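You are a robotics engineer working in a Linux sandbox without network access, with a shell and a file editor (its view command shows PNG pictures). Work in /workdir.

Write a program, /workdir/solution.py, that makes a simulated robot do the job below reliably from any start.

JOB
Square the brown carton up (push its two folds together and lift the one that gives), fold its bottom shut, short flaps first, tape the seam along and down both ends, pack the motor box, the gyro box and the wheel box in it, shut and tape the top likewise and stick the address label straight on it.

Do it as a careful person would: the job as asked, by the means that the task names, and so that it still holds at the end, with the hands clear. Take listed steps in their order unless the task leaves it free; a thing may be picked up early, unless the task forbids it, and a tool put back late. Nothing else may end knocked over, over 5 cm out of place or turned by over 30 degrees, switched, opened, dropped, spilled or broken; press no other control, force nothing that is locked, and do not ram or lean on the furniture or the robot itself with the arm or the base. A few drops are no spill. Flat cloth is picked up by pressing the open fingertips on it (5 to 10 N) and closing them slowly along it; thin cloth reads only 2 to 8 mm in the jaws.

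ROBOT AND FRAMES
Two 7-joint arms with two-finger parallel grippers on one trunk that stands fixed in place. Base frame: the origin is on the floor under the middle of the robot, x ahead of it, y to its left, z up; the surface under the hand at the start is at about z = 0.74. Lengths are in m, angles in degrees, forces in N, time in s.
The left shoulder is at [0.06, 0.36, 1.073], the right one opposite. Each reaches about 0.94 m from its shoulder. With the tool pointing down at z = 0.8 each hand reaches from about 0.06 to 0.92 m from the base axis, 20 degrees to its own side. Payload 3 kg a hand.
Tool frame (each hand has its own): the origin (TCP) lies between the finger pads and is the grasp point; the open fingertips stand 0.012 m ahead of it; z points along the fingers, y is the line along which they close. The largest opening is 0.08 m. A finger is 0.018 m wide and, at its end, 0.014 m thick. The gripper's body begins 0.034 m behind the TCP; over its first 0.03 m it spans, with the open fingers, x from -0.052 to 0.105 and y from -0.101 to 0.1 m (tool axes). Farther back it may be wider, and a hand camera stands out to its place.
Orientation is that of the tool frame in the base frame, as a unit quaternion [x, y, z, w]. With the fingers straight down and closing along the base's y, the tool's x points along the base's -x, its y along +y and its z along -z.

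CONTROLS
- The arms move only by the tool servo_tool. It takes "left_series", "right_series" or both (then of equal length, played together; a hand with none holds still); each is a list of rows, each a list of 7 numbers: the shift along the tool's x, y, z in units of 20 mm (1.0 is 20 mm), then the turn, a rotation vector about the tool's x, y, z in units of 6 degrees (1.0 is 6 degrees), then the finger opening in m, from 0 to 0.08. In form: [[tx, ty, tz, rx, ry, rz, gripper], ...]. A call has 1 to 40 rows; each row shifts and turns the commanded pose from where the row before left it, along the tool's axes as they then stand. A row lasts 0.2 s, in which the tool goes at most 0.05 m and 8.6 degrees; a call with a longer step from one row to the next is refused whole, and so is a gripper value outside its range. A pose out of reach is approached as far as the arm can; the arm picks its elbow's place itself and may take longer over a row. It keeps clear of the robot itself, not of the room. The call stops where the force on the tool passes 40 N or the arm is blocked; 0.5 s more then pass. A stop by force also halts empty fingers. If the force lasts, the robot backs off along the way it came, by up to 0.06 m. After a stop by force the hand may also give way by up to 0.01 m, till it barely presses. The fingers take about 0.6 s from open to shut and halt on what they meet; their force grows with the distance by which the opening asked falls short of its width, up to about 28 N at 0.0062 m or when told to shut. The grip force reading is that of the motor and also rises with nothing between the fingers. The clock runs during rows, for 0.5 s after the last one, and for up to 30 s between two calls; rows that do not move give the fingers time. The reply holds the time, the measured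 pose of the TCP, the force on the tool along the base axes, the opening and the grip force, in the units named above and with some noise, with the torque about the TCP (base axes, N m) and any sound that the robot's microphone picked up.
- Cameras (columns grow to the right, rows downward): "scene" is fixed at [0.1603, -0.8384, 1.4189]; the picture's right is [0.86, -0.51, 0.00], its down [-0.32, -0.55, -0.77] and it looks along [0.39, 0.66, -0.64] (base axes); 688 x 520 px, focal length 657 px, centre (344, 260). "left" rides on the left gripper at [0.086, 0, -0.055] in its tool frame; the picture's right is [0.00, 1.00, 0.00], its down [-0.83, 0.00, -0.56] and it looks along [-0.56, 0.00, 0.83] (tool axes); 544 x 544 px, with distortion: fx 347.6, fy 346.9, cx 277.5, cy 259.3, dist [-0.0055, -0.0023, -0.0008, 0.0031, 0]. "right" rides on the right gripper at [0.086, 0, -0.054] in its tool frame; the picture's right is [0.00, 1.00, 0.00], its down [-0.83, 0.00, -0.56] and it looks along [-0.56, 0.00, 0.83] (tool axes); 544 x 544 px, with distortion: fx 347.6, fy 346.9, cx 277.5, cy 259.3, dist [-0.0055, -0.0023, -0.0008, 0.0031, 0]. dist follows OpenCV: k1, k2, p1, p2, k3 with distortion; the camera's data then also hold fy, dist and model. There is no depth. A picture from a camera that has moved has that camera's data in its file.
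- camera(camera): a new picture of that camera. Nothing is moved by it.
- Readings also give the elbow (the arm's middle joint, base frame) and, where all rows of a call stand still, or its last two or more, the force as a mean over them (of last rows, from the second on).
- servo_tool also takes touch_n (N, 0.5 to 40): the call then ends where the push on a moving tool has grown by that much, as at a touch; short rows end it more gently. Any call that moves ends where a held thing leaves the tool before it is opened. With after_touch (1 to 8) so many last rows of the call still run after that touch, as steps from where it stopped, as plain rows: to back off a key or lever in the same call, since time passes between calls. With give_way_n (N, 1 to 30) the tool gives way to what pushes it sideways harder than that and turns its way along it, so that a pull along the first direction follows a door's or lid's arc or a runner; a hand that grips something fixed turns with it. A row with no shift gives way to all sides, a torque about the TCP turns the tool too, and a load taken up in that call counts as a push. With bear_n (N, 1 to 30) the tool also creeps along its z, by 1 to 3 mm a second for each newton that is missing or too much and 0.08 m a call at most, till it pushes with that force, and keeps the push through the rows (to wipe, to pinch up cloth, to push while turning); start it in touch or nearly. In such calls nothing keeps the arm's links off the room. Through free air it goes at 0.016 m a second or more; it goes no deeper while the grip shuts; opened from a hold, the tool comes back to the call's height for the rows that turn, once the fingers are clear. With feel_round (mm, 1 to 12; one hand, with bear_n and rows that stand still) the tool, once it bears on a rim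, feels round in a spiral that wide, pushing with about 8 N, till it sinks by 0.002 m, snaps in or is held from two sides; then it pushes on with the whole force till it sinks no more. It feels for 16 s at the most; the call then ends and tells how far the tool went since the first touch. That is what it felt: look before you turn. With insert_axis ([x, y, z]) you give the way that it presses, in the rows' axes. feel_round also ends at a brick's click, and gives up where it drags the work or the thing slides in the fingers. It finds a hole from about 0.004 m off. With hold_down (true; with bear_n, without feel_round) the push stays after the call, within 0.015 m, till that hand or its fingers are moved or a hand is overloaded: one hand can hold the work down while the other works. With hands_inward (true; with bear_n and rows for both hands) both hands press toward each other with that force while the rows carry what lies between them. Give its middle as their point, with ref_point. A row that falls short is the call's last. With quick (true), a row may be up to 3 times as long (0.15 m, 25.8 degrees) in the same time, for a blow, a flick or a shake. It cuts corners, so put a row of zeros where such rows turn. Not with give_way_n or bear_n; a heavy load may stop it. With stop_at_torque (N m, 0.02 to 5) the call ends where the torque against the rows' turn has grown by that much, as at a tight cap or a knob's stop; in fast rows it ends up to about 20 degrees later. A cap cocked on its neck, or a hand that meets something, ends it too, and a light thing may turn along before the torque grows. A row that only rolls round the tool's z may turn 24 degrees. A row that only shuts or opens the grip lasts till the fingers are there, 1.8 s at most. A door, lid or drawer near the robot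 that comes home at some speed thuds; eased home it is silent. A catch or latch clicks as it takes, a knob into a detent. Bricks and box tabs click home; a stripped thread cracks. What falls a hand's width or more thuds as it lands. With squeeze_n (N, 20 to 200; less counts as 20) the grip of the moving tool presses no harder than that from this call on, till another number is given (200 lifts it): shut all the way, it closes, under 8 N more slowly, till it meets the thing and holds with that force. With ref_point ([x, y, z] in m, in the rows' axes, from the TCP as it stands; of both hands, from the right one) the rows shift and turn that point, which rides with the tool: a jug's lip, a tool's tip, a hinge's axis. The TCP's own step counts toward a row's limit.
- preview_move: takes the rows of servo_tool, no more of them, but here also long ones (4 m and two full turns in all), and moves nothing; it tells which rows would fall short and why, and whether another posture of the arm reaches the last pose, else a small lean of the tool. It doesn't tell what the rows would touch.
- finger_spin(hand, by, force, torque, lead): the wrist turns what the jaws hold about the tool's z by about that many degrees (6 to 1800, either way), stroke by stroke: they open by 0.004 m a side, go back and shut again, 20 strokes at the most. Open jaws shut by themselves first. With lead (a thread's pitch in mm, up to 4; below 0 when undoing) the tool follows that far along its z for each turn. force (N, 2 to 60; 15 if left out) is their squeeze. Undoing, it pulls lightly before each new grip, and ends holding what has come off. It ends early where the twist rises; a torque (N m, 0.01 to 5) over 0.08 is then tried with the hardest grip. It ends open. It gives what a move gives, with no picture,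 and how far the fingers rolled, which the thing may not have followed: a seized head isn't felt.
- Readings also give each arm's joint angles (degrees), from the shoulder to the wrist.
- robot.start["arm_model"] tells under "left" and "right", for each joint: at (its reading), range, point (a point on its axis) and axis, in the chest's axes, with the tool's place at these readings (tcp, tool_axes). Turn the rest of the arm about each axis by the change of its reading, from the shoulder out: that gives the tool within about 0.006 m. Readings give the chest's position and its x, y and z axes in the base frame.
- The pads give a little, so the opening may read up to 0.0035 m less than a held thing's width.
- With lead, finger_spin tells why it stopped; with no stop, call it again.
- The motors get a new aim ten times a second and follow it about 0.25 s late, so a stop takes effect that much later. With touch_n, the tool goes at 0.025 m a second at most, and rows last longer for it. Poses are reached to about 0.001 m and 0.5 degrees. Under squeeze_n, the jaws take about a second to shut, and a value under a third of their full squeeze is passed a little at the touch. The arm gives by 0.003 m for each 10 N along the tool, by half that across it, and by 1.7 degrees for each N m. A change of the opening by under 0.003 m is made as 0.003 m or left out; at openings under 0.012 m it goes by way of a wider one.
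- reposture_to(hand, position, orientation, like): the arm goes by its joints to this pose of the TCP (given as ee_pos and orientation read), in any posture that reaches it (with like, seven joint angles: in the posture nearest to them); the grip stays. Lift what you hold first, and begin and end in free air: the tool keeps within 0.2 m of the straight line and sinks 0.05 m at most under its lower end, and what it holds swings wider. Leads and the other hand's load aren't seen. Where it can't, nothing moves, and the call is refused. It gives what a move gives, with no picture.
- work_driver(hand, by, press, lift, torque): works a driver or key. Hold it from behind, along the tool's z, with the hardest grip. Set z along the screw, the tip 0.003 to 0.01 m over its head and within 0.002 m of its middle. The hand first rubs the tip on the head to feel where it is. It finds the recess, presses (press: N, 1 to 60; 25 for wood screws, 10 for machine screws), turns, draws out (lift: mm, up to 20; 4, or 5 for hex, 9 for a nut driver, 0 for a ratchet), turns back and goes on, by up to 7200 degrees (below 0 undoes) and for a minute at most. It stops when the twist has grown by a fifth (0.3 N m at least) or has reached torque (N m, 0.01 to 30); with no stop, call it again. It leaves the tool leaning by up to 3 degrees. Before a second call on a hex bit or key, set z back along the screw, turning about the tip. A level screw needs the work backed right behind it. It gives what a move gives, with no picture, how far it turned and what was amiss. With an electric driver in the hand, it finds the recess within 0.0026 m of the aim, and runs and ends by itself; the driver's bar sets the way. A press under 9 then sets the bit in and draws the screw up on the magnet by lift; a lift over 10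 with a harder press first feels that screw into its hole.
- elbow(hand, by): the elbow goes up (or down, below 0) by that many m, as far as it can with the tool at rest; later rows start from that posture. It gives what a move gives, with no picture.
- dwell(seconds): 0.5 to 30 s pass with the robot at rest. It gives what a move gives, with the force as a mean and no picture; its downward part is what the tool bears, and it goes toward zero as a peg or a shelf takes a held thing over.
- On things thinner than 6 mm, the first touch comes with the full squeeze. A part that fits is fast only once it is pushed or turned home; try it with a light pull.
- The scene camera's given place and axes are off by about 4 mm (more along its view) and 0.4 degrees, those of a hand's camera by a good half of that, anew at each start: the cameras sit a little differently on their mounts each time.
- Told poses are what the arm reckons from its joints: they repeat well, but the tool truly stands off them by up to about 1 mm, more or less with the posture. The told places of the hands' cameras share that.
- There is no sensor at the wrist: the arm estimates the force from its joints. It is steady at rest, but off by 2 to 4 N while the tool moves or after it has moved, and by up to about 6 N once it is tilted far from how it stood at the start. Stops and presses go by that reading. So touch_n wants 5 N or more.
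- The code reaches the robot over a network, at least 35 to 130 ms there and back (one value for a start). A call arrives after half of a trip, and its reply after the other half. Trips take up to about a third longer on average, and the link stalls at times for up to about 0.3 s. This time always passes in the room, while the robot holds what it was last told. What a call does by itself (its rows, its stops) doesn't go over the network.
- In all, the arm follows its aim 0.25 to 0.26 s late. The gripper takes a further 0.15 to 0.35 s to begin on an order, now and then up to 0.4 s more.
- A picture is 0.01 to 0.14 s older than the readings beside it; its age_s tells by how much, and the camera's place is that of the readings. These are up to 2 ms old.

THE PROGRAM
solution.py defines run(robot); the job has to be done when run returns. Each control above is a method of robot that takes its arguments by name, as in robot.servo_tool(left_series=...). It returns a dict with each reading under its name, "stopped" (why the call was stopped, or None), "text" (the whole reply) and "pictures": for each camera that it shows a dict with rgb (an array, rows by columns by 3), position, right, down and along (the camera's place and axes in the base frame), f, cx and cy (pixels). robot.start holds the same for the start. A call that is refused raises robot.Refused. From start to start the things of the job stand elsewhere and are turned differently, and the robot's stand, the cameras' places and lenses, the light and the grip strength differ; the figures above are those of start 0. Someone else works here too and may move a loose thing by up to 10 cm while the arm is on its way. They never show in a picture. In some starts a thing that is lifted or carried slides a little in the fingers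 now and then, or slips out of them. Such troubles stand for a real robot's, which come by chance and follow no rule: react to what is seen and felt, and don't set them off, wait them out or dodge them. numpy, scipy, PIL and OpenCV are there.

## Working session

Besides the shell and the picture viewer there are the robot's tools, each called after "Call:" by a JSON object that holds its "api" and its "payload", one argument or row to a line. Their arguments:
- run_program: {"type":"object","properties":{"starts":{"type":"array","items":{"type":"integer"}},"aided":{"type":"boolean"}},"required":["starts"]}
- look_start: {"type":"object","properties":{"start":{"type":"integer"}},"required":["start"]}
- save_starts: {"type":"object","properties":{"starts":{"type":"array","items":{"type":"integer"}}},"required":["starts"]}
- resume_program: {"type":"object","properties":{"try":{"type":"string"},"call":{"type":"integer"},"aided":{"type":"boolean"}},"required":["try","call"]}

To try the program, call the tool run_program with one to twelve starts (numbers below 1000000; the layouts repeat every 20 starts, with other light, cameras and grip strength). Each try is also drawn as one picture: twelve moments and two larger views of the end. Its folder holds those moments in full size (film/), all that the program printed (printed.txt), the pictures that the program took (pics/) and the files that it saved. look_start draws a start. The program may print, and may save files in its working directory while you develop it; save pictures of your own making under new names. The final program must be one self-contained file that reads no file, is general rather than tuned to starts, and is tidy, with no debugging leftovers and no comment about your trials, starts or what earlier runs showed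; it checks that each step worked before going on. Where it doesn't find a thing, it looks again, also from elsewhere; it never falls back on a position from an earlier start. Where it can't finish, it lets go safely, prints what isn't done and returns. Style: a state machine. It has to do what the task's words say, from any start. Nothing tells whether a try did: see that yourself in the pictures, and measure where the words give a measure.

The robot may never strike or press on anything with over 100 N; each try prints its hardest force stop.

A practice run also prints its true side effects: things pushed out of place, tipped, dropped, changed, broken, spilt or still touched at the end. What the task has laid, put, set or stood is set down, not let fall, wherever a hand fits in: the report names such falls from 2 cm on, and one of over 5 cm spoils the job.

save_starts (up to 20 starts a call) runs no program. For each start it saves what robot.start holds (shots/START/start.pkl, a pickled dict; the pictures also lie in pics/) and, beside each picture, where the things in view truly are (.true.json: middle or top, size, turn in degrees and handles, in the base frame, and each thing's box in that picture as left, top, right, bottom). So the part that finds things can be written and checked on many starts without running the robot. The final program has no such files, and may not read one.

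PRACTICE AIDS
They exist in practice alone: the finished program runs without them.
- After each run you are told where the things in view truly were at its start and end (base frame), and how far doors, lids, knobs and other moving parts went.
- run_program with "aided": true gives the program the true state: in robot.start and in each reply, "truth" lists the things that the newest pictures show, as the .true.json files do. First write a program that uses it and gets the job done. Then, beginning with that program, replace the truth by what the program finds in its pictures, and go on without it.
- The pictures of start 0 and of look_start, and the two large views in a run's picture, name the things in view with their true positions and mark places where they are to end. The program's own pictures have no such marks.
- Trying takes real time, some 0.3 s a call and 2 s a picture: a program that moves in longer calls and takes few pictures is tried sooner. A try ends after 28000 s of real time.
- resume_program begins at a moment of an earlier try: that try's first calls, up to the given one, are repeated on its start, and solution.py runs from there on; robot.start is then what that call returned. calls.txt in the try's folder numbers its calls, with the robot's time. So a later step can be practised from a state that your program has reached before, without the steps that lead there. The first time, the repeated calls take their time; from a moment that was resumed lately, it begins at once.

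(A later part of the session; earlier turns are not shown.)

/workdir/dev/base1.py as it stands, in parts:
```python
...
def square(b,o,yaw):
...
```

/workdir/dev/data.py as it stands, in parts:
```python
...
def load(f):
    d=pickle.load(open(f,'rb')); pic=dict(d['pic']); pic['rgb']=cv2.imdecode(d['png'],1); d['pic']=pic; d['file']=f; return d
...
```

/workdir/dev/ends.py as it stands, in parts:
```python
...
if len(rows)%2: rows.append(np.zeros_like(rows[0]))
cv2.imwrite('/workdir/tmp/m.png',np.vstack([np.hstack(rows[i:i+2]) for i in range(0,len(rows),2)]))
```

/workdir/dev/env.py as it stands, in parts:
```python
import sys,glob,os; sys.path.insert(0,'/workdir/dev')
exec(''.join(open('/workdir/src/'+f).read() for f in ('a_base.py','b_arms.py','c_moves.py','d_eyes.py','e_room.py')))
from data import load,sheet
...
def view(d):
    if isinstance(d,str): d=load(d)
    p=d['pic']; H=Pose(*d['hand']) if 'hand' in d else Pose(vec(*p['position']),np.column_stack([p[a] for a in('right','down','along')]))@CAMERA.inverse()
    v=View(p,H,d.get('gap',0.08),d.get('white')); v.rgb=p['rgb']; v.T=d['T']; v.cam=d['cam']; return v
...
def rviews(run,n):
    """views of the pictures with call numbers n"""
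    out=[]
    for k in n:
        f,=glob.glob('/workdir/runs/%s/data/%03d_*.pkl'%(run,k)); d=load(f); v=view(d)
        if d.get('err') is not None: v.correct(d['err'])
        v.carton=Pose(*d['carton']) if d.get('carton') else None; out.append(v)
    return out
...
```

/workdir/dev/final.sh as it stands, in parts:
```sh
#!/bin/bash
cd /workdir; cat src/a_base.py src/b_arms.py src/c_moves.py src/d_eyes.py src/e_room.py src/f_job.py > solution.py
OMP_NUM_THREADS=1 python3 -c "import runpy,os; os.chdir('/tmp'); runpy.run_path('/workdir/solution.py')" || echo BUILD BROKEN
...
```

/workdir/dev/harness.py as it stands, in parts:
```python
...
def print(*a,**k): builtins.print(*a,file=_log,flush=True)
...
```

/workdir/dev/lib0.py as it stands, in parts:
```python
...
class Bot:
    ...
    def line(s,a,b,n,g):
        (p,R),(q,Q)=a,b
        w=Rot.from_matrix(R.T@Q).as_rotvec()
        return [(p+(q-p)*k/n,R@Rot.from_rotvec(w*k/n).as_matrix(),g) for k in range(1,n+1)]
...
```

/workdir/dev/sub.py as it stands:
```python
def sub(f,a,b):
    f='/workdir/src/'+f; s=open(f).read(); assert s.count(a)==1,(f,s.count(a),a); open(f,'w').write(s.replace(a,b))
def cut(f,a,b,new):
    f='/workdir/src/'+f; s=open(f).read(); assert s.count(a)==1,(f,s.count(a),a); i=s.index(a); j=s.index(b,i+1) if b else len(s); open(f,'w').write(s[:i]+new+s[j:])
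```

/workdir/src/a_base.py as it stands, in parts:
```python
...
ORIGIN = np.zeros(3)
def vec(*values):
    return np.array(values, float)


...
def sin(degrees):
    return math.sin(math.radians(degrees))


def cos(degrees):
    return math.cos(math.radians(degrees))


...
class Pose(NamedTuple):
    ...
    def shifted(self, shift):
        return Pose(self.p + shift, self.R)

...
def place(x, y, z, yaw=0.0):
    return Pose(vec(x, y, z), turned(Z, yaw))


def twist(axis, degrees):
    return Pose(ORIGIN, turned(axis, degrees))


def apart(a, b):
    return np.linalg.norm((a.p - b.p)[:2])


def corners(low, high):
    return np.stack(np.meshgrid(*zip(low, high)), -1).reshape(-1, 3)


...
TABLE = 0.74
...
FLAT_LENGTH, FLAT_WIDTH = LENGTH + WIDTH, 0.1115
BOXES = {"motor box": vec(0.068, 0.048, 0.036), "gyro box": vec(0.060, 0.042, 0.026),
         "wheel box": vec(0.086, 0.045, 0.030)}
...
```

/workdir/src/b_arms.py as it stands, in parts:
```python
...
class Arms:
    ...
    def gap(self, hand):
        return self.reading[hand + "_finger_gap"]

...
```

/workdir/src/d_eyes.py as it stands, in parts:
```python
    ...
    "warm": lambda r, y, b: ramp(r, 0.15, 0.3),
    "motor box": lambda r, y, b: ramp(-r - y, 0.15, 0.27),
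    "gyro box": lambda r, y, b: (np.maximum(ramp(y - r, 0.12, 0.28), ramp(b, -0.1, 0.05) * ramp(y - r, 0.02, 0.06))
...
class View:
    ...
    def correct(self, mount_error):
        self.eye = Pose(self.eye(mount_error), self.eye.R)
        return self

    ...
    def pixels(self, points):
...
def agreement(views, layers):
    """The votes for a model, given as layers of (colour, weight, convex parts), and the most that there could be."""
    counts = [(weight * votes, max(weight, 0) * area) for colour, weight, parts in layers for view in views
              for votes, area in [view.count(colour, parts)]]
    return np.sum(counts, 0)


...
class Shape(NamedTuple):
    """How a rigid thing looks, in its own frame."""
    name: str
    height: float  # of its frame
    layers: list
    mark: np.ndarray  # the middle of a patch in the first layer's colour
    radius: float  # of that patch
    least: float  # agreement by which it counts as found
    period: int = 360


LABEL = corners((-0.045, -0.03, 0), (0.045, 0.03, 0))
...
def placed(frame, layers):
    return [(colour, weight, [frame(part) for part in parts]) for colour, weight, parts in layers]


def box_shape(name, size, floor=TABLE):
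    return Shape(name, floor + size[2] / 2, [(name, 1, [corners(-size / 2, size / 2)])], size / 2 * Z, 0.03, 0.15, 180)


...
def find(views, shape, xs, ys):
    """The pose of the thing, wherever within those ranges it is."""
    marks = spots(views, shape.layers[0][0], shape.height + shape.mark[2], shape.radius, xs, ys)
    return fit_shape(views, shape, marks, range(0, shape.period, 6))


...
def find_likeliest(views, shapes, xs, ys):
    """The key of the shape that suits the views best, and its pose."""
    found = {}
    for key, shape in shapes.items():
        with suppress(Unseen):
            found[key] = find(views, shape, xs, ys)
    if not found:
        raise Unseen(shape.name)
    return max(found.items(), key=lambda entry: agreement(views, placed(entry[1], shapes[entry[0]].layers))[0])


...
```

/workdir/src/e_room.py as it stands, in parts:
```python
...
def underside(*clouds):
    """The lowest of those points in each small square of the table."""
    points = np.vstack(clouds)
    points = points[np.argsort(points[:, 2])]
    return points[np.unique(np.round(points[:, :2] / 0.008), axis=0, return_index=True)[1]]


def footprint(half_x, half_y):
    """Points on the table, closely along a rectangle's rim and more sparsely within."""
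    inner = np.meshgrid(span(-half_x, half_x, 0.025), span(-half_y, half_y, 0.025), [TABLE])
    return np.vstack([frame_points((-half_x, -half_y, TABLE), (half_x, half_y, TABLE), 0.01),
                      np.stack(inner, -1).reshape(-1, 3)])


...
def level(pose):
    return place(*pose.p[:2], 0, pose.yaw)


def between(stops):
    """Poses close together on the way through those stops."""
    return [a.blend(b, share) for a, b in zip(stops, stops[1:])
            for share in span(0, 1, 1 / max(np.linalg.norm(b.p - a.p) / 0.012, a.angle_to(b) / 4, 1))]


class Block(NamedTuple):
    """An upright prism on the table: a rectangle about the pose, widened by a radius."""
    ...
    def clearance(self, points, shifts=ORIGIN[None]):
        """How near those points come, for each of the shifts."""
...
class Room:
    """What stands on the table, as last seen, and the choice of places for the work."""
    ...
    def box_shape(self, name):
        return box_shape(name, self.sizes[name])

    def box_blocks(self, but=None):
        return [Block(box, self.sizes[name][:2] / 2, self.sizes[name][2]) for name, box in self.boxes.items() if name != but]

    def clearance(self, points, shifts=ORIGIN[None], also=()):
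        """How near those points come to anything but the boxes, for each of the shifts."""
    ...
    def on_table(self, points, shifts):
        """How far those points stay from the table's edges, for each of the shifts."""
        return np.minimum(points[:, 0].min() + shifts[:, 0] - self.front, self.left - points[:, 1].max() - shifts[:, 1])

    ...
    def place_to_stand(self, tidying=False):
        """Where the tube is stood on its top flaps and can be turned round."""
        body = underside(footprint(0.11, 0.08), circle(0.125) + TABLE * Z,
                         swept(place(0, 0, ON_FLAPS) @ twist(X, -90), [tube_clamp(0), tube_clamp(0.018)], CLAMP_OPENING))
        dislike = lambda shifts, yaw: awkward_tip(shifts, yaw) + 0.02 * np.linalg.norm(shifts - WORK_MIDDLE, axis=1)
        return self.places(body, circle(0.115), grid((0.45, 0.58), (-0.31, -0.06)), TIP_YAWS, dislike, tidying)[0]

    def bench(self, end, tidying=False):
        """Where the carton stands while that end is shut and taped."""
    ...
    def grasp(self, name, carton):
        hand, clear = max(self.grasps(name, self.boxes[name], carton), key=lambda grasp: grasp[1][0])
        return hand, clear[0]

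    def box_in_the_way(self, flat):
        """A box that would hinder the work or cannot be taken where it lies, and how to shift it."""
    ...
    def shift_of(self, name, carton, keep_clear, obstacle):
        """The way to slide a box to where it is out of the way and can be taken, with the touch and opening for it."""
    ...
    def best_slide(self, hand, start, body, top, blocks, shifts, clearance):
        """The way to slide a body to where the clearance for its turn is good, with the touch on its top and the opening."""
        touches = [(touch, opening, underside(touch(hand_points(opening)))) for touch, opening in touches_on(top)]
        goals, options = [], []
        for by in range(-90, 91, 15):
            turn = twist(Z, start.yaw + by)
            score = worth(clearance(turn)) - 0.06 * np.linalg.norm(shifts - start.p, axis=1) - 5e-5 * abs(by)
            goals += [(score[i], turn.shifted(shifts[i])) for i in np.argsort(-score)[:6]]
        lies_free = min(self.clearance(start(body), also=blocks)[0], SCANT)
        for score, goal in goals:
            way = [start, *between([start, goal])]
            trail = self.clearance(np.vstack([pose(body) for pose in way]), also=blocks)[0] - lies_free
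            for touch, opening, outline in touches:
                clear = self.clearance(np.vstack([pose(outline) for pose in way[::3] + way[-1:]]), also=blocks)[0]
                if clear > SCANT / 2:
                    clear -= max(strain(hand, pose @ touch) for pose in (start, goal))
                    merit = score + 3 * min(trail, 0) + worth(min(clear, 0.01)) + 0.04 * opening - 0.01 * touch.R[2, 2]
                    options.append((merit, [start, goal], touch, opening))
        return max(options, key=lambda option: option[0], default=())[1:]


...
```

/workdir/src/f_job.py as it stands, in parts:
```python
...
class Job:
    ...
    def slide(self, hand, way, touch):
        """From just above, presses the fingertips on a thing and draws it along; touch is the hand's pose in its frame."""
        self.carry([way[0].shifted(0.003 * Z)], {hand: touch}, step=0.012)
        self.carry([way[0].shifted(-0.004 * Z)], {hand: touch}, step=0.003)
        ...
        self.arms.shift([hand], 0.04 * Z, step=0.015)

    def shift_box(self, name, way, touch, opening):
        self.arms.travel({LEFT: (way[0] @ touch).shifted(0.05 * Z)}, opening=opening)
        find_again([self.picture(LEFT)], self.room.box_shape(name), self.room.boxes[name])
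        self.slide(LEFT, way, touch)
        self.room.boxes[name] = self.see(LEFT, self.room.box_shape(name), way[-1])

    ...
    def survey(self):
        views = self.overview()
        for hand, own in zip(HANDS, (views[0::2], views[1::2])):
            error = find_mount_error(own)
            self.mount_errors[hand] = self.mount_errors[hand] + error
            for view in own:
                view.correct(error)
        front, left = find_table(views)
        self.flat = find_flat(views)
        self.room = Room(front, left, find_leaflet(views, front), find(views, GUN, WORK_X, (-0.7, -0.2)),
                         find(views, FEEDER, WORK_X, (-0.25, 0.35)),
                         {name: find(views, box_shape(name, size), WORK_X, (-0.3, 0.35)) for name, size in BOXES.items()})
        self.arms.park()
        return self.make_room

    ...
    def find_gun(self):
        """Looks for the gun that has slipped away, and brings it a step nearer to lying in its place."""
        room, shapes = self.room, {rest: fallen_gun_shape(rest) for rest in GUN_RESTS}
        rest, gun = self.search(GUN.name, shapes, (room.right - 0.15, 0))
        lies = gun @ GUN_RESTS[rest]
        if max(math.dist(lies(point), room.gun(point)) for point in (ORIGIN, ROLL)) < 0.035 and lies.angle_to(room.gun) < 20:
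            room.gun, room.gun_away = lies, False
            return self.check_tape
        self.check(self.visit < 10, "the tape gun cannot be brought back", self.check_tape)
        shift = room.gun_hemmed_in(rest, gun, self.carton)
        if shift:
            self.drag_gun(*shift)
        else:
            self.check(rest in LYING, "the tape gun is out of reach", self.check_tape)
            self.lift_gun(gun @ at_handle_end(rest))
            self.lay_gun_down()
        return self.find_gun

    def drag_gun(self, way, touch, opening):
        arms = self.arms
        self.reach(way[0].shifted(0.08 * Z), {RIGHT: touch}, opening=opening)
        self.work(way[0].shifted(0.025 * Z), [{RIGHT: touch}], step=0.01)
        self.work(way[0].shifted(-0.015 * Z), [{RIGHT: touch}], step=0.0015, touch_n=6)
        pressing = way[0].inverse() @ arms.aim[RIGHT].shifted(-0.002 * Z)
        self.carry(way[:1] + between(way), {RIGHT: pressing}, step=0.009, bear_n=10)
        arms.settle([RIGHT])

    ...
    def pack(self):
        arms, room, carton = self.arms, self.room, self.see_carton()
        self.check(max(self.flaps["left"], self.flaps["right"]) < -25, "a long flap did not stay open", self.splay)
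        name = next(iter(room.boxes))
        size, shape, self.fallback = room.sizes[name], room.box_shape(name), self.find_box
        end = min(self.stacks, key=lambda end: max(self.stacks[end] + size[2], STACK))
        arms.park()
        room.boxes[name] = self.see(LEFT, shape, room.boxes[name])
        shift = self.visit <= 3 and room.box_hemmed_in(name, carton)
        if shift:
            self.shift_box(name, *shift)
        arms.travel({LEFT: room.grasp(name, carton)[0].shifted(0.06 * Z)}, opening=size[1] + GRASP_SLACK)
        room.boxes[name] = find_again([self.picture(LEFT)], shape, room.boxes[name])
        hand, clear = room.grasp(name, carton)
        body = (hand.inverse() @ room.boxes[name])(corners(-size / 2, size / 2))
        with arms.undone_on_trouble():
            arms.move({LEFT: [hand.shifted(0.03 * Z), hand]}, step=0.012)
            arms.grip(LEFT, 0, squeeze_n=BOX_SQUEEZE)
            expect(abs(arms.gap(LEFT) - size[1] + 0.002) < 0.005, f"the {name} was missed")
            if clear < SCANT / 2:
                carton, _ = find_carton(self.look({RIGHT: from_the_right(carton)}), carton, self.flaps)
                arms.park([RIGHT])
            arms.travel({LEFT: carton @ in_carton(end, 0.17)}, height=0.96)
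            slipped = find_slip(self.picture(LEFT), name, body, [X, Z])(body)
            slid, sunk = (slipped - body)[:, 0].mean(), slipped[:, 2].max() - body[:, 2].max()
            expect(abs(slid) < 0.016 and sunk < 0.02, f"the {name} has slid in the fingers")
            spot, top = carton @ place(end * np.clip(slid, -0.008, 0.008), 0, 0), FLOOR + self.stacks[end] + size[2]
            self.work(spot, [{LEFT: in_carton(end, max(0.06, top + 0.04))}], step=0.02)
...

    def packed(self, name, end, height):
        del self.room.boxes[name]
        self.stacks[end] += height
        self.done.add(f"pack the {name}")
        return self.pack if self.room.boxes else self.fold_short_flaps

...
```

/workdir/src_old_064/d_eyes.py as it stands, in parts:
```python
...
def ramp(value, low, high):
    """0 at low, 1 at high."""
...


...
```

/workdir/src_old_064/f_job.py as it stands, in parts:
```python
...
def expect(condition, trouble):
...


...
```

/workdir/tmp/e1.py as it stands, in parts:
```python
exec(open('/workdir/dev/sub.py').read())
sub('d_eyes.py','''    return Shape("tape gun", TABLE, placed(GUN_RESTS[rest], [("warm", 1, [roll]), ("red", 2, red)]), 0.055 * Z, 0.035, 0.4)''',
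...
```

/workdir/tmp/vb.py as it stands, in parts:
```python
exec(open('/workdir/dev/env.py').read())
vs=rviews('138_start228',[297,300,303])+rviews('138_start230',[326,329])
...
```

```bash
cd /workdir && sed -n '/def box_in_the_way/,/def shift_of/p' src/e_room.py; grep -n "^def worth" -A6 src/e_room.py; grep -n "^SCANT" src/*.py; cat > tmp/cs.py <<'E'
exec(open('/workdir/dev/env.py').read())
import random,collections,pickle
fs=[f for f in glob.glob('/workdir/runs/1[1-3]*/data/*_left.pkl') if any(k in f for k in('pack','make_room','find_box'))]
random.seed(0); random.shuffle(fs)
S=collections.defaultdict(list)
for f in fs[:260]:
    d=load(f); v=view(d)
    if d.get('err') is not None: v.correct(d['err'])
    anyb=np.zeros(v.free.shape,np.uint8)
    for n,size in BOXES.items():
        t=d['T'].get(n)
        if not t: continue
        P=place(*t['centre'],t['yaw']); 
        def mask(pts):
            m=np.zeros(v.free.shape,np.uint8); cv2.fillConvexPoly(m,cv2.convexHull(v.pixels(pts).astype(np.int32)),1); return m
        full=mask(P(corners(-size/2,size/2))); anyb|=cv2.dilate(full,np.ones((13,13)))
        if t['tilt'] or abs(t['centre'][2]-0.74-size[2]/2)>0.002: continue
        top=mask(P(corners(size/2*vec(-1,-1,1),size/2))); k=np.ones((7,7))
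        side=cv2.erode(full&(1-top),k)&v.free; top=cv2.erode(top,k)&v.free
        for key,m in((n+' top',top),(n+' side',side)):
            a=np.stack([v.red,v.yellow,v.bright],-1)[m>0]
            if len(a): S[key].append(a[np.random.choice(len(a),150)])
    a=np.stack([v.red,v.yellow,v.bright],-1)[(v.free>0)&(anyb==0)]; S['rest'].append(a[np.random.choice(len(a),1500)])
S={k:np.vstack(a) for k,a in S.items()}; pickle.dump(S,open('/workdir/tmp/cs.pkl','wb'))
im=np.zeros((2*400,4*380,3),np.uint8)
for i,k in enumerate(sorted(S)):
    a=S[k]; H,_,_=np.histogram2d(-a[:,1],a[:,0],(400,380),((-1,1),(-1.2,0.7)))
    g=np.clip(np.log1p(H)*90,0,255).astype(np.uint8); t=np.dstack([g]*3).copy()
    cv2.line(t,(240,0),(240,400),(0,90,0)); cv2.line(t,(0,200),(380,200),(0,90,0)); cv2.line(t,(210-200,0),(210+200,400),(0,0,255)); cv2.putText(t,k,(5,390),0,0.5,(0,255,255))
    im[i//4*400:i//4*400+400,i%4*380:i%4*380+380]=t
cv2.imwrite('/workdir/tmp/m.png',im)
E
python3 tmp/cs.py
```

```text
    def box_in_the_way(self, flat):
        """A box that would hinder the work or cannot be taken where it lies, and how to shift it."""
        square = self.place_to_square(flat, True)
        later = [self.place_to_tip([flat, *square.way][-1] @ TUBE_ON_FLAT, True), self.place_to_stand(True),
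                 self.bench("bottom", True), self.bench("top", True)]
        needed, carton = np.vstack([plan.points for plan in later]), later[-1].way[0]
        sheet = level(flat)(footprint(FLAT_LENGTH, FLAT_WIDTH))
        for name, block in zip(self.boxes, self.box_blocks()):
            if (min(block.clearance(needed)[0], self.grasp(name, carton)[1] + 0.002) < SCANT
                    or block.clearance(square.points)[0] < min(SCANT, block.clearance(sheet)[0] - 0.002)):
                obstacle = Block(flat, (FLAT_LENGTH, FLAT_WIDTH), 0.011)
                shift = self.shift_of(name, carton, underside(needed, square.points), obstacle)
                if shift:
                    return name, *shift
        return None

    def box_hemmed_in(self, name, carton):
        """How to shift that box, if it cannot be taken where it lies."""
        if self.grasp(name, carton)[1] < SCANT / 2:
            return self.shift_of(name, carton, level(carton)(footprint(0.1, 0.072)), open_carton(carton))
        return None

    def shift_of(self, name, carton, keep_clear, obstacle):
81:def worth(clearance):
82-    return clearance + 3 * np.minimum(clearance - SCANT, 0)
83-
84-
85-class Room:
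86-    """What stands on the table, as last seen, and the choice of places for the work."""
87-
```

View /workdir/tmp/m.png

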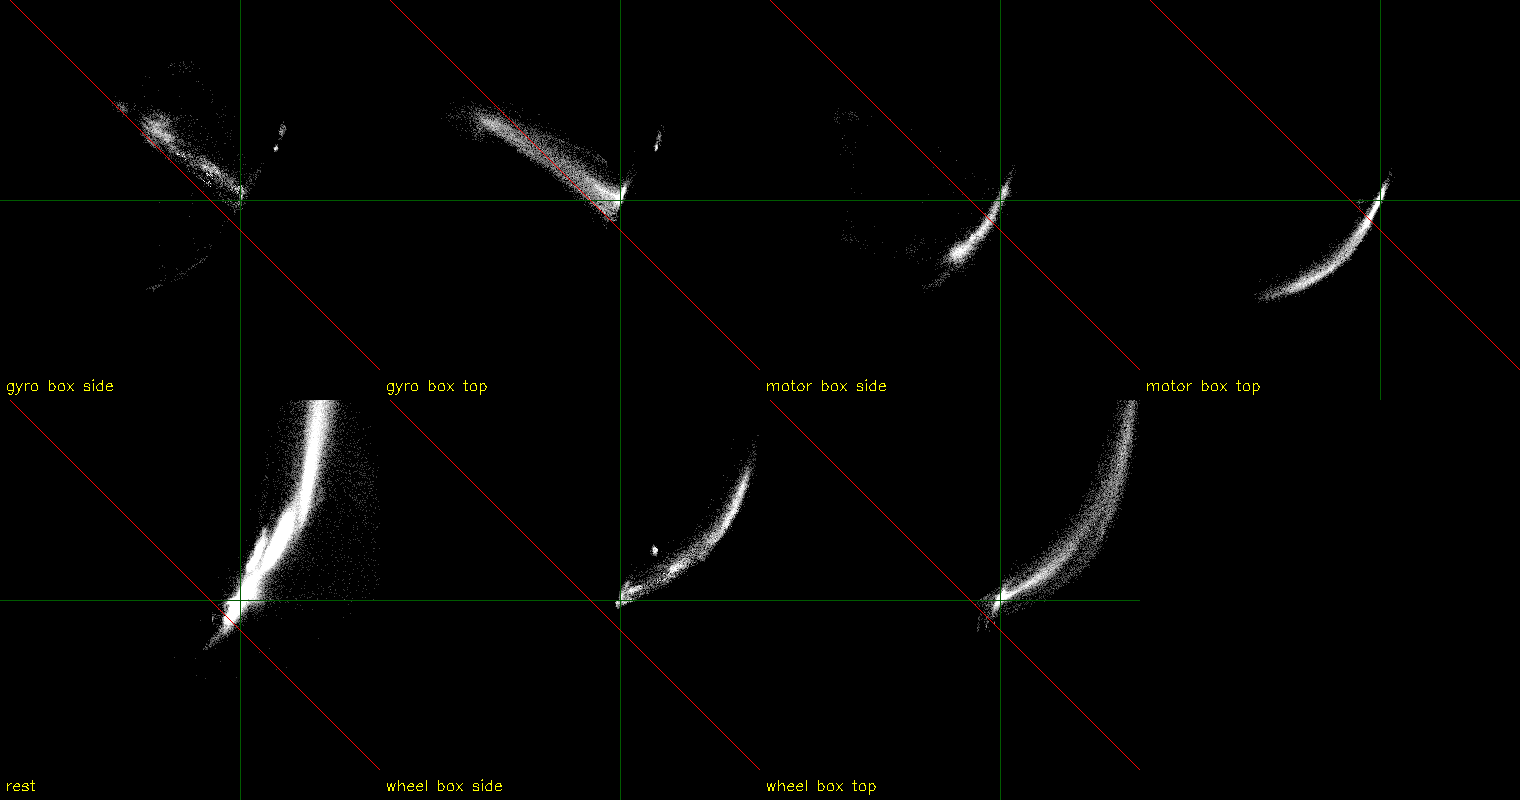

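```bash
cd /workdir && cat tmp/plan.py; sed -n '/    def gun_hemmed_in/,/    def best_slide/p' src/e_room.py; grep -n "SCANT" src/e_room.py | head -3; grep -n "best_slide\|hemmed\|shift_of\|box_in_the_way\|find_likeliest\|def search\|shift_box" dev/*.py | cut -c1-170; grep -n "^class Plan" -A6 src/e_room.py
```

```text
exec(open('/workdir/dev/env.py').read())
import time
R=pickle.load(open('/workdir/tmp/rooms.pkl','rb'))
def room(s):
    r=R[s]; return Room(r['front'],r['left'],Pose(*r['leaf']),Pose(*r['gun']),Pose(*r['feeder']),{n:Pose(*b) for n,b in r['boxes'].items()}),Pose(*r['flat'])
def handclear(rm,name,way,touch,opening,flat):
    blocks=rm.box_blocks(name)+[Block(flat,(FLAT_LENGTH,FLAT_WIDTH),0.011)]
    w=[way[0],*between(way)]
    return rm.clearance(np.vstack([(p@touch)(hand_points(opening)) for p in w]),also=blocks)[0]
if __name__=='__main__':
  for s in map(int,sys.argv[1:]):
    rm,flat=room(s); t=time.time(); out=''
    for i in range(6):
        sh=rm.box_in_the_way(flat)
        if not sh: break
        name,way,touch,opening=sh
        out+=' [%s d%.0f t%.0f h%.0f o%.0f l%.0f]'%(name[:2],1e3*apart(*way),wrap(way[1].yaw-way[0].yaw),1e3*handclear(rm,name,way,touch,opening,flat),1e3*opening,math.degrees(math.acos(-touch.R[2,2])))
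        rm.boxes[name]=way[1].shifted(rm.boxes[name].p[2]*Z)
    o=''
    for end in('bottom','top'):
        b=rm.bench(end); C=b.way[0]; e=C(-0.34*X)
        o+=' %s %.2f %.2f %2.0f(%2.0f) d%.0f c%.0f'%(end[0],*C.p[:2],C.yaw,handy_yaw(C.p),1e3*np.linalg.norm((e-SHOULDER[RIGHT])[:2]),1e3*rm.clearance(b.points,also=rm.box_blocks())[0])
    g=[]
    for name in list(rm.boxes): g.append('%.0f'%(1e3*rm.grasp(name,C)[1])); del rm.boxes[name]
    print('%2d'%s,o,'| grasp',*g,out,'%.0fs'%(time.time()-t),flush=True)
    def gun_hemmed_in(self, rest, gun, carton):
        """How to drag the fallen gun, if it cannot be taken as it is. Dragged sideways, a standing gun tips over."""
        gun, take = level(gun), at_handle_end(rest).shifted(TABLE * Z)
        body, hand = underside(GUN_RESTS[rest](GUN_OUTLINE) + TABLE * Z), underside(take(hand_points(GUN_OPENING)))
        blocks, width = self.box_blocks() + [shut_carton(carton)], 0.09 if rest in LYING else 0.04
        shifts = np.vstack([gun.p, grid((gun.p[0] - 0.2, gun.p[0] + 0.12), (gun.p[1] - 0.2, gun.p[1] + 0.12))[::3]])

        def promise(turn, shifts):
            if rest not in LYING:
                return np.abs(gun.inverse()(shifts)[:, 1]) - 0.08
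            hands = [turn.shifted(shift) @ take for shift in shifts]
            awkward = [strain(RIGHT, pose) + apart(pose, within_reach(RIGHT, pose)) for pose in hands]
            return self.clearance(turn(hand), shifts, blocks) - awkward

        def clearance(turn):
            follows_turn = ENOUGH + np.linalg.norm(shifts - gun.p, axis=1) - turn.angle_to(gun) / 300
            return np.min([self.clearance(turn(body), shifts, blocks), self.on_table(circle(0.04), shifts),
                           promise(turn, shifts), follows_turn], 0)

        if promise(twist(Z, gun.yaw), shifts[:1])[0] < SCANT / 2:
            top = vec(width, width, GUN_RESTS[rest](ROLL_RIMS)[:, 2].max())
            return self.best_slide(RIGHT, gun, body, top, blocks, shifts, clearance)
        return None

    def best_slide(self, hand, start, body, top, blocks, shifts, clearance):
77:ENOUGH, SCANT = 0.02, 0.006  # clearances: more than the one is no better, less than the other is a risk
82:    return clearance + 3 * np.minimum(clearance - SCANT, 0)
122:            shifted = tidying & (clear < SCANT)
dev/truth.py:80:def search(self,name,shapes,*a):
dev/truth.py:85:_ghi=Room.gun_hemmed_in
dev/truth.py:88:    print('   hemmed',r and ([(p.p[:2],round(p.yaw)) for p in r[0]],r[2]),'%.1fs'%(_time.process_time()-t)); return r
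dev/truth.py:89:Room.gun_hemmed_in=ghi
71:class Plan(NamedTuple):
72-    way: list
73-    points: np.ndarray  # all that moves there, in the base frame
74-    score: float
75-
76-
77-ENOUGH, SCANT = 0.02, 0.006  # clearances: more than the one is no better, less than the other is a risk
```

```bash
cd /workdir && cat > tmp/plow.py <<'E'
import sys
src=sys.argv[1]
exec(open('/workdir/dev/env.py').read().replace("'/workdir/src/'","'/workdir/%s/'"%src))
import time
R=pickle.load(open('/workdir/tmp/rooms.pkl','rb'))
def room(s):
    r=R[s]; return Room(r['front'],r['left'],Pose(*r['leaf']),Pose(*r['gun']),Pose(*r['feeder']),{n:Pose(*b) for n,b in r['boxes'].items()}),Pose(*r['flat'])
for k in map(int,sys.argv[2:]):
    rm,flat=room(k%20); t=time.time(); out=''; rng=np.random.default_rng(k)
    if k>=20:
        for _ in range(200):
            n=list(BOXES)[rng.integers(3)]; a=rng.uniform(0,360); d=rng.uniform(0.04,0.1)
            P=rm.boxes[n].shifted(d*vec(cos(a),sin(a),0))@twist(Z,rng.uniform(-25,25)); b=level(P)(footprint(*BOXES[n][:2]/2))
            if min(rm.clearance(b,also=rm.box_blocks(n)+[Block(flat,(FLAT_LENGTH,FLAT_WIDTH),0.011)])[0],rm.on_table(b,ORIGIN[None])[0])>0.004: rm.boxes[n]=P; break
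    worst=0
    for i in range(6):
        sh=rm.box_in_the_way(flat)
        if not sh: break
        name,way,touch,opening=sh[0],*sh[-3:] if len(sh)>2 else sh[1][-3:]
        b=footprint(*BOXES[name][:2]/2); pts=np.vstack([p(b) for p in between(way)])
        pl=min(bl.clearance(pts)[0] for bl in rm.box_blocks(name)); worst=min(worst,pl)
        out+=' [%s d%.0f p%.0f]'%(name[:2],1e3*apart(*way),1e3*min(pl,0.009))
        rm.boxes[name]=way[1].shifted(rm.boxes[name].p[2]*Z)
    cs=[1e3*rm.clearance(b.points,also=rm.box_blocks())[0] for b in (rm.place_to_stand(),rm.bench('bottom'),rm.bench('top'))]
    C=rm.bench('top').way[0]; g=[]
    for name in list(rm.boxes): g.append(1e3*rm.grasp(name,C)[1]); del rm.boxes[name]
    print('%3d plow %3.0f clear %3.0f grasp %3.0f'%(k,1e3*worst,min(cs),min(g)),out,'%.0fs'%(time.time()-t),flush=True)
E
python3 - <<'E'
exec(open('/workdir/dev/sub.py').read())
sub('d_eyes.py','''    "motor box": lambda r, y, b: ramp(-r - y, 0.15, 0.27),''','''    "motor box": lambda r, y, b: ramp(-r - y, 0.15, 0.27) * ramp(y, 0.03, -0.03),''')
cut('e_room.py','''        for name, block in zip(self.boxes, self.box_blocks()):
            if (min(block.clearance(needed)[0]''','''    def box_hemmed_in''','''        hindering = [name for name, block in zip(self.boxes, self.box_blocks())
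                     if min(block.clearance(needed)[0], self.grasp(name, carton)[1] + 0.002) < SCANT
                     or block.clearance(square.points)[0] < min(SCANT, block.clearance(sheet)[0] - 0.002)]
        keep_clear, obstacle = underside(needed, square.points), Block(flat, (FLAT_LENGTH, FLAT_WIDTH), 0.011)
        slides = {name: self.shift_of(name, carton, keep_clear, obstacle) for name in hindering}
        return max(((name, slide) for name, slide in slides.items() if slide), key=lambda entry: entry[1].merit, default=None)

''')
sub('e_room.py','''ENOUGH, SCANT =''','''class Slide(NamedTuple):
    """How to slide a thing along the table under the fingertips."""
    merit: float
    way: list
    touch: Pose  # the hand's pose in the thing's frame
    opening: float


ENOUGH, SCANT =''')
sub('e_room.py','''options.append((merit, [start, goal], touch, opening))
        return max(options, key=lambda option: option[0], default=())[1:]''','''options.append(Slide(merit, [start, goal], touch, opening))
        return max(options, key=lambda option: option.merit, default=None)''')
E
sed -n '/def box_in_the_way/,/def shift_of/p' src/e_room.py | head -22
export OMP_NUM_THREADS=1; (timeout 560 python3 tmp/plow.py src_old_137 $(seq 0 59) > tmp/plow_old.txt &) ; timeout 560 python3 tmp/plow.py src $(seq 0 59) > tmp/plow_new.txt; wc -l tmp/plow_*.txt
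```

```text
    def box_in_the_way(self, flat):
        """A box that would hinder the work or cannot be taken where it lies, and how to shift it."""
        square = self.place_to_square(flat, True)
        later = [self.place_to_tip([flat, *square.way][-1] @ TUBE_ON_FLAT, True), self.place_to_stand(True),
                 self.bench("bottom", True), self.bench("top", True)]
        needed, carton = np.vstack([plan.points for plan in later]), later[-1].way[0]
        sheet = level(flat)(footprint(FLAT_LENGTH, FLAT_WIDTH))
        hindering = [name for name, block in zip(self.boxes, self.box_blocks())
                     if min(block.clearance(needed)[0], self.grasp(name, carton)[1] + 0.002) < SCANT
                     or block.clearance(square.points)[0] < min(SCANT, block.clearance(sheet)[0] - 0.002)]
        keep_clear, obstacle = underside(needed, square.points), Block(flat, (FLAT_LENGTH, FLAT_WIDTH), 0.011)
        slides = {name: self.shift_of(name, carton, keep_clear, obstacle) for name in hindering}
        return max(((name, slide) for name, slide in slides.items() if slide), key=lambda entry: entry[1].merit, default=None)

    def box_hemmed_in(self, name, carton):
        """How to shift that box, if it cannot be taken where it lies."""
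        if self.grasp(name, carton)[1] < SCANT / 2:
            return self.shift_of(name, carton, level(carton)(footprint(0.1, 0.072)), open_carton(carton))
        return None

    def shift_of(self, name, carton, keep_clear, obstacle):
0 tmp/plow_new.txt
0 tmp/plow_old.txt
0 total  File "/workdir/tmp/plow.py", line 19
    name,way,touch,opening=sh[0],*sh[-3:] if len(sh)>2 else sh[1][-3:]
                                          ^^
SyntaxError: invalid syntax
  File "/workdir/tmp/plow.py", line 19
    name,way,touch,opening=sh[0],*sh[-3:] if len(sh)>2 else sh[1][-3:]
                                          ^^
SyntaxError: invalid syntax
```

```bash
cd /workdir && sed -i 's/name,way,touch,opening=sh\[0\],\*sh\[-3:\] if len(sh)>2 else sh\[1\]\[-3:\]/name=sh[0]; way,touch,opening=(sh if len(sh)>2 else sh[1])[-3:]/' tmp/plow.py
export OMP_NUM_THREADS=1; (timeout 560 python3 tmp/plow.py src_old_137 $(seq 0 79) > tmp/plow_old.txt &) ; timeout 560 python3 tmp/plow.py src $(seq 0 79) > tmp/plow_new.txt; wc -l tmp/plow_*.txt; for f in old new; do echo $f; awk '$3<-1 || $5<2 || $7<1' tmp/plow_$f.txt | cut -c1-150; done
```

```text
  59 tmp/plow_new.txt
  65 tmp/plow_old.txt
 124 total
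old
 10 plow -19 clear  17 grasp  19  [mo d57 p9] [mo d141 p-19] [gy d0 p9] 16s
 28 plow  -3 clear  20 grasp  20  [mo d191 p-3] 6s
 37 plow  -2 clear  20 grasp  11  [mo d133 p-2] [gy d41 p9] [mo d10 p9] 16s
 50 plow -19 clear  17 grasp  19  [mo d57 p9] [mo d141 p-19] [gy d0 p9] [wh d40 p9] 21s
new
 17 plow -14 clear  20 grasp   9  [gy d50 p9] [mo d40 p9] [mo d110 p-14] [gy d32 p7] 22s
 28 plow  -3 clear  20 grasp  20  [mo d191 p-3] 7s
```

```bash
cd /workdir && sed -n '/    def clearance(self/,/    def places/p' src/e_room.py | head -50; sed -n '/^class Block/,/^class Plan/p' src/e_room.py | head -40; grep "^ *\(10\|17\|37\|57\|50\|30\) " tmp/plow_*.txt
```

```text
    def clearance(self, points, shifts=ORIGIN[None]):
        """How near those points come, for each of the shifts."""
        points = points[points[:, 2] < TABLE + self.top + ENOUGH]
        offsets = (points[:, :2] - self.pose.p[:2]) @ self.pose.R[:2, :2]
        x, y = (np.abs(offsets[:, i] + shifts[:, :2] @ self.pose.R[:2, i:i + 1]) - self.half[i] for i in (0, 1))
        aside = np.hypot(np.maximum(x, 0), np.maximum(y, 0)) + np.minimum(np.maximum(x, y), 0) - self.radius
        above = points[:, 2] - TABLE - self.top
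        distance = np.hypot(np.maximum(aside, 0), np.maximum(above, 0)) + np.minimum(np.maximum(aside, above), 0)
        return distance.min(1, initial=ENOUGH)

    def outline(self):
        return level(self.pose)(corners((*np.negative(self.half), TABLE), (*self.half, TABLE + self.top)))


class Plan(NamedTuple):
    way: list
    points: np.ndarray  # all that moves there, in the base frame
    score: float


class Slide(NamedTuple):
    """How to slide a thing along the table under the fingertips."""
    merit: float
    way: list
    touch: Pose  # the hand's pose in the thing's frame
    opening: float


ENOUGH, SCANT = 0.02, 0.006  # clearances: more than the one is no better, less than the other is a risk
SHIFT_COST = 0.009  # the clearance that it is worth to leave a box where it lies


def worth(clearance):
    return clearance + 3 * np.minimum(clearance - SCANT, 0)


class Room:
    """What stands on the table, as last seen, and the choice of places for the work."""

    def __init__(self, front, left, leaflet, gun, feeder, boxes):
        self.front, self.left, self.leaflet = front, left, leaflet
        self.gun, self.feeder, self.boxes = gun, feeder, boxes
        self.right = gun.p[1] - 0.07
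        self.sizes = dict(BOXES)  # as the boxes lie
        self.gun_away = False

    def box_shape(self, name):
        return box_shape(name, self.sizes[name])

    def box_blocks(self, but=None):
class Block(NamedTuple):
    """An upright prism on the table: a rectangle about the pose, widened by a radius."""
    pose: Pose
    half: tuple
    top: float
    radius: float = 0.0

    def clearance(self, points, shifts=ORIGIN[None]):
        """How near those points come, for each of the shifts."""
        points = points[points[:, 2] < TABLE + self.top + ENOUGH]
        offsets = (points[:, :2] - self.pose.p[:2]) @ self.pose.R[:2, :2]
        x, y = (np.abs(offsets[:, i] + shifts[:, :2] @ self.pose.R[:2, i:i + 1]) - self.half[i] for i in (0, 1))
        aside = np.hypot(np.maximum(x, 0), np.maximum(y, 0)) + np.minimum(np.maximum(x, y), 0) - self.radius
        above = points[:, 2] - TABLE - self.top
        distance = np.hypot(np.maximum(aside, 0), np.maximum(above, 0)) + np.minimum(np.maximum(aside, above), 0)
        return distance.min(1, initial=ENOUGH)

    def outline(self):
        return level(self.pose)(corners((*np.negative(self.half), TABLE), (*self.half, TABLE + self.top)))


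class Plan(NamedTuple):
tmp/plow_new.txt: 10 plow   0 clear  17 grasp   5  [gy d0 p9] [mo d64 p9] [gy d20 p9] [mo d10 p9] 25s
tmp/plow_new.txt: 17 plow -14 clear  20 grasp   9  [gy d50 p9] [mo d40 p9] [mo d110 p-14] [gy d32 p7] 22s
tmp/plow_new.txt: 30 plow   0 clear  17 grasp  19  [gy d10 p9] [mo d100 p9] 13s
tmp/plow_new.txt: 37 plow   0 clear  20 grasp  14  [gy d51 p4] [mo d112 p4] 13s
tmp/plow_new.txt: 50 plow   0 clear  17 grasp  11  [wh d40 p9] [gy d0 p9] [mo d57 p8] [gy d30 p9] 27s
tmp/plow_new.txt: 57 plow   0 clear  20 grasp  14  [gy d40 p9] [mo d40 p9] [mo d160 p5] 17s
tmp/plow_old.txt: 10 plow -19 clear  17 grasp  19  [mo d57 p9] [mo d141 p-19] [gy d0 p9] 16s
tmp/plow_old.txt: 17 plow   0 clear  20 grasp  14  [mo d160 p9] [gy d70 p9] 11s
tmp/plow_old.txt: 30 plow   0 clear  17 grasp  19  [mo d106 p9] [gy d42 p9] 12s
tmp/plow_old.txt: 37 plow  -2 clear  20 grasp  11  [mo d133 p-2] [gy d41 p9] [mo d10 p9] 16s
tmp/plow_old.txt: 50 plow -19 clear  17 grasp  19  [mo d57 p9] [mo d141 p-19] [gy d0 p9] [wh d40 p9] 21s
tmp/plow_old.txt: 57 plow   0 clear  20 grasp  11  [mo d158 p2] [gy d50 p9] 11s
```

```bash
cd /workdir && python3 - <<'E'
exec(open('/workdir/dev/sub.py').read())
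cut('e_room.py','''        slides = {name: self.shift_of(name, carton, keep_clear''','''    def box_hemmed_in''','''        slides = [(name, slide) for name in hindering if (slide := self.shift_of(name, carton, keep_clear, obstacle))]
        return max(slides, key=lambda entry: min(entry[1].merit, ENOUGH), default=None)

''')
sub('e_room.py','''"""A box that would hinder the work or cannot be taken where it lies, and how to shift it."""''','''"""Of the boxes that would hinder the work or cannot be taken, the first that has a good way out, and that slide."""''')
sub('e_room.py','''merit = score + 3 * min(trail, 0) + worth''','''merit = score + 10 * min(trail, 0) + worth''')
sub('f_job.py','''    def shift_box(self, name, way, touch, opening):
''','''    def shift_box(self, name, slide):
        _, way, touch, opening = slide
''')
sub('f_job.py','''            self.shift_box(name, *shift)''','''            self.shift_box(name, shift)''')
sub('f_job.py','''            self.drag_gun(*shift)''','''            self.drag_gun(shift)''')
sub('f_job.py','''    def drag_gun(self, way, touch, opening):
        arms = self.arms
''','''    def drag_gun(self, slide):
        arms, (_, way, touch, opening) = self.arms, slide
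''')
E
sed -i 's/for p in r\[0\]\],r\[2\])/for p in r[1]],r[3])/' dev/truth.py; sed -n 78,90p dev/truth.py
export OMP_NUM_THREADS=1; (timeout 560 python3 tmp/plow.py src $(seq 0 2 79) > tmp/plow_a.txt &) ; timeout 560 python3 tmp/plow.py src $(seq 1 2 79) > tmp/plow_b.txt; sleep 20; cat tmp/plow_[ab].txt | sort -n > tmp/plow_new.txt; wc -l tmp/plow_new.txt; awk '$3<-1 || $5<2 || $7<1' tmp/plow_new.txt | cut -c1-150;  grep "^ *\(10\|17\|37\|57\|50\|30\|70\) " tmp/plow_new.txt
```

```text
_search=Job.search
def search(self,name,shapes,*a):
    r=_search(self,name,shapes,*a); n=next(iter(shapes.values())).name; t=self.robot.T.get('red tape gun' if n=='tape gun' else n,{})
    mid=(r[1]@GUN_RESTS[r[0]])(vec(0.0523,0.0173,0)) if n=='tape gun' else r[1].p
    print('   FOUND',r[0],mid,'%.0f'%r[1].yaw,'true',t.get('centre'),t.get('yaw'),t.get('tilt')); return r
Job.search=search
_ghi=Room.gun_hemmed_in
def ghi(self,*a):
    t=_time.process_time(); r=_ghi(self,*a)
    print('   hemmed',r and ([(p.p[:2],round(p.yaw)) for p in r[1]],r[3]),'%.1fs'%(_time.process_time()-t)); return r
Room.gun_hemmed_in=ghi
80 tmp/plow_new.txt
 28 plow  -2 clear  20 grasp  20  [mo d191 p-2] 6s
 68 plow -10 clear  20 grasp  19  [gy d22 p9] [mo d22 p6] [mo d149 p-10] 18s
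 10 plow   0 clear  17 grasp  11  [mo d57 p9] [gy d40 p9] 15s
 17 plow   0 clear  20 grasp  14  [mo d160 p9] [gy d70 p9] 12s
 30 plow   0 clear  17 grasp  19  [gy d10 p9] [mo d100 p9] 14s
 37 plow   0 clear  20 grasp  14  [gy d51 p4] [mo d73 p7] [mo d76 p5] [gy d0 p9] [mo d20 p9] 24s
 50 plow   0 clear  17 grasp   9  [mo d57 p9] [gy d40 p9] [mo d22 p9] [gy d10 p9] [wh d40 p9] 38s
 57 plow   0 clear  20 grasp  14  [gy d40 p9] [mo d40 p9] [mo d160 p5] 18s
 70 plow   0 clear  17 grasp  16  [gy d40 p9] [mo d14 p9] 14s
```

```bash
cd /workdir && cat > tmp/vb2.py <<'E'
exec(open('/workdir/dev/env.py').read())
vs=rviews('138_start228',[297,300,303]); rng=np.random.default_rng(0)
def sz(name,up): return vec(*np.delete(BOXES[name],up),BOXES[name][up])
def scores(vs,name,c):
    o=[]
    for up in range(3):
        sh=box_shape(name,sz(name,up))
        try: p=find(vs,sh,(c[0]-0.1,c[0]+0.1),(c[1]-0.1,c[1]+0.1)); o.append(agreement(vs,placed(p,sh.layers))[0])
        except Unseen: o.append(0)
    return np.array(o)/o[2]
print('real')
for f in sorted(glob.glob('/workdir/runs/1[1-3]*/log.txt')):
    run=f.split('/')[-2]; fs=sorted(glob.glob('/workdir/runs/%s/data/*find_box_left.pkl'%run))
    if len(fs)<6: continue
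    v3=rviews(run,[int(g.split('/')[-1][:3]) for g in fs[3:6]])
    for name in BOXES:
        t=v3[-1].T.get(name)
        if t and not t['tilt'] and t['centre'][2]<0.76 and t['centre'][1]>v3[0].carton.p[1]+0.09: print(run,name,scores(v3,name,t['centre']))
print('synthetic')
for name in BOXES:
  for up in (0,1):
    for yaw in (10,60,100):
        s=sz(name,up); P=place(0.495,-0.046,TABLE+s[2]/2,yaw)
        for v in vs:
            m=np.zeros(v.free.shape,np.float32); cv2.fillConvexPoly(m,cv2.convexHull(v.pixels(P(corners(-s/2,s/2))).astype(np.int32)),1); v.maps[name]=2*m-1
        print(name,up,scores(vs,name,P.p))
E
OMP_NUM_THREADS=1 python3 tmp/vb2.py
```

```text
real
115_start103 gyro box [0.695 0.77  1.   ]
115_start103 wheel box [0.538 0.91  1.   ]
115_start107 gyro box [0.742 0.783 1.   ]
115_start107 wheel box [0.704 0.761 1.   ]
115_start109 motor box [0.776 0.929 1.   ]
115_start109 gyro box [0.957 1.025 1.   ]
115_start109 wheel box [0.646 0.802 1.   ]
138_start228 motor box [0.887 1.048 1.   ]
138_start228 gyro box [0.843 0.944 1.   ]
138_start228 wheel box [0.559 0.886 1.   ]
138_start229 motor box [0.778 0.903 1.   ]
138_start229 gyro box [0.84 0.91 1.  ]
138_start229 wheel box [0.659 0.792 1.   ]
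138_start230 motor box [0.793 0.895 1.   ]
138_start230 gyro box [0.679 0.789 1.   ]
138_start230 wheel box [0.574 0.879 1.   ]
138_start231 gyro box [0.704 0.769 1.   ]
138_start231 wheel box [0.551 0.891 1.   ]
synthetic
motor box 0 [1.422 1.117 1.   ]
motor box 0 [1.371 0.947 1.   ]
motor box 0 [1.39  0.927 1.   ]
motor box 1 [1.022 1.297 1.   ]
motor box 1 [0.848 1.205 1.   ]
motor box 1 [0.821 1.174 1.   ]
gyro box 0 [1.679 1.281 1.   ]
gyro box 0 [1.56  1.039 1.   ]
gyro box 0 [1.499 0.969 1.   ]
gyro box 1 [1.267 1.645 1.   ]
gyro box 1 [0.984 1.413 1.   ]
gyro box 1 [0.896 1.343 1.   ]
wheel box 0 [2.215 1.287 1.   ]
wheel box 0 [2.061 0.909 1.   ]
wheel box 0 [2.341 0.932 1.   ]
wheel box 1 [0.879 1.516 1.   ]
wheel box 1 [0.62  1.289 1.   ]
wheel box 1 [0.576 1.256 1.   ]
```

```bash
cd /workdir && python3 - <<'E'
exec(open('/workdir/dev/sub.py').read())
sub('d_eyes.py','''    period: int = 360
''','''    period: int = 360
    odds: float = 1.0  # by which it is preferred to other shapes of the same thing
''')
sub('d_eyes.py','''    return Shape(name, floor + size[2] / 2, [(name, 1, [corners(-size / 2, size / 2)])], size / 2 * Z, 0.03, 0.15, 180)''',
'''    """A box with that size along its x, y and z; it most likely rests on a broad face."""
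    return Shape(name, floor + size[2] / 2, [(name, 1, [corners(-size / 2, size / 2)])], size / 2 * Z, 0.03, 0.15, 180,
                 1.1 if size.argmin() == 2 else 1)''')
sub('d_eyes.py','''    return max(found.items(), key=lambda entry: agreement(views, placed(entry[1], shapes[entry[0]].layers))[0])''',
'''    key = max(found, key=lambda key: shapes[key].odds * agreement(views, placed(found[key], shapes[key].layers))[0])
    return key, found[key]''')
sub('f_job.py','''            expect(abs(arms.gap(LEFT) - size[1] + 0.002) < 0.005, f"the {name} was missed")
''','''            self.check_width(name, arms.gap(LEFT) + 0.002)
''')
sub('f_job.py','''    def packed(self, name, end, height):''','''    def check_width(self, name, felt):
        """If the jaws feel the box's height, it lies on another face than it seemed to."""
        length, width, height = self.room.sizes[name]
        if abs(felt - height) < 0.003:
            self.room.sizes[name], self.fallback = vec(length, height, width), self.pack
        expect(abs(felt - width) < 0.005, f"the {name} was missed")

    def packed(self, name, end, height):''')
E
for f in $(grep -l "find_gun call" runs/1[0-3]*/log.txt); do r=$(echo $f | cut -d/ -f2); s=$(grep -B6 -m1 "== find_gun call" $f | grep -c xx); echo "$r | $(grep -m1 -E '^(take_gun|tape|put_gun_back): a thing' $f | cut -d: -f1) | $(grep -m1 'FOUND [uo]' $f | cut -c10-100) | $(grep '^end' $f | cut -c1-50)"; done | awk -F'|' '$2!~/^ *$/' | cut -c1-190
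```

```text
111_start93 | put_gun_back | upright [ 0.5206 -0.2996  0.769 ] -158 true [0.522, -0.298, 0.769] -158.0 0 | end 335 646.8 not done: ['tape the bottom', 'pack 
114_start100 | put_gun_back | on its back [ 0.6925 -0.3612  0.7665] -93 true [0.69, -0.361, 0.767] -94.0 176 | end 795 1399.4 not done: ['tape the bottom', 'pack
115_start102 | take_gun | upright [ 0.5645 -0.39    0.769 ] 5 true [0.565, -0.391, 0.769] 5.0 0 | end 610 1231.2 not done: []
115_start107 | take_gun | upright [ 0.4993 -0.4365  0.769 ] -10 true [0.5, -0.438, 0.769] -10.0 0 | end 731 1395.7 not done: []
115_start109 | put_gun_back |  | end 547 1029.1 not done: ['tape the top', 'stick t
135_start120 | put_gun_back | on its back [ 0.5526 -0.3767  0.7665] 22 true [0.552, -0.38, 0.767] 21.0 176 | end 603 1216.3 not done: []
138_start224 | tape |  | end 255 463.9 not done: ['tape the bottom', 'pack 
138_start229 | put_gun_back | on its edge [ 0.6831 -0.2772  0.7862] -65 true [0.682, -0.277, 0.786] -66.0 90 | end 732 1434.1 not done: []
138_start233 | put_gun_back | on its rim [ 0.5896 -0.2833  0.7903] -111 true [0.587, -0.284, 0.789] -111.0 90 | end 688 1413.0 not done: []
```

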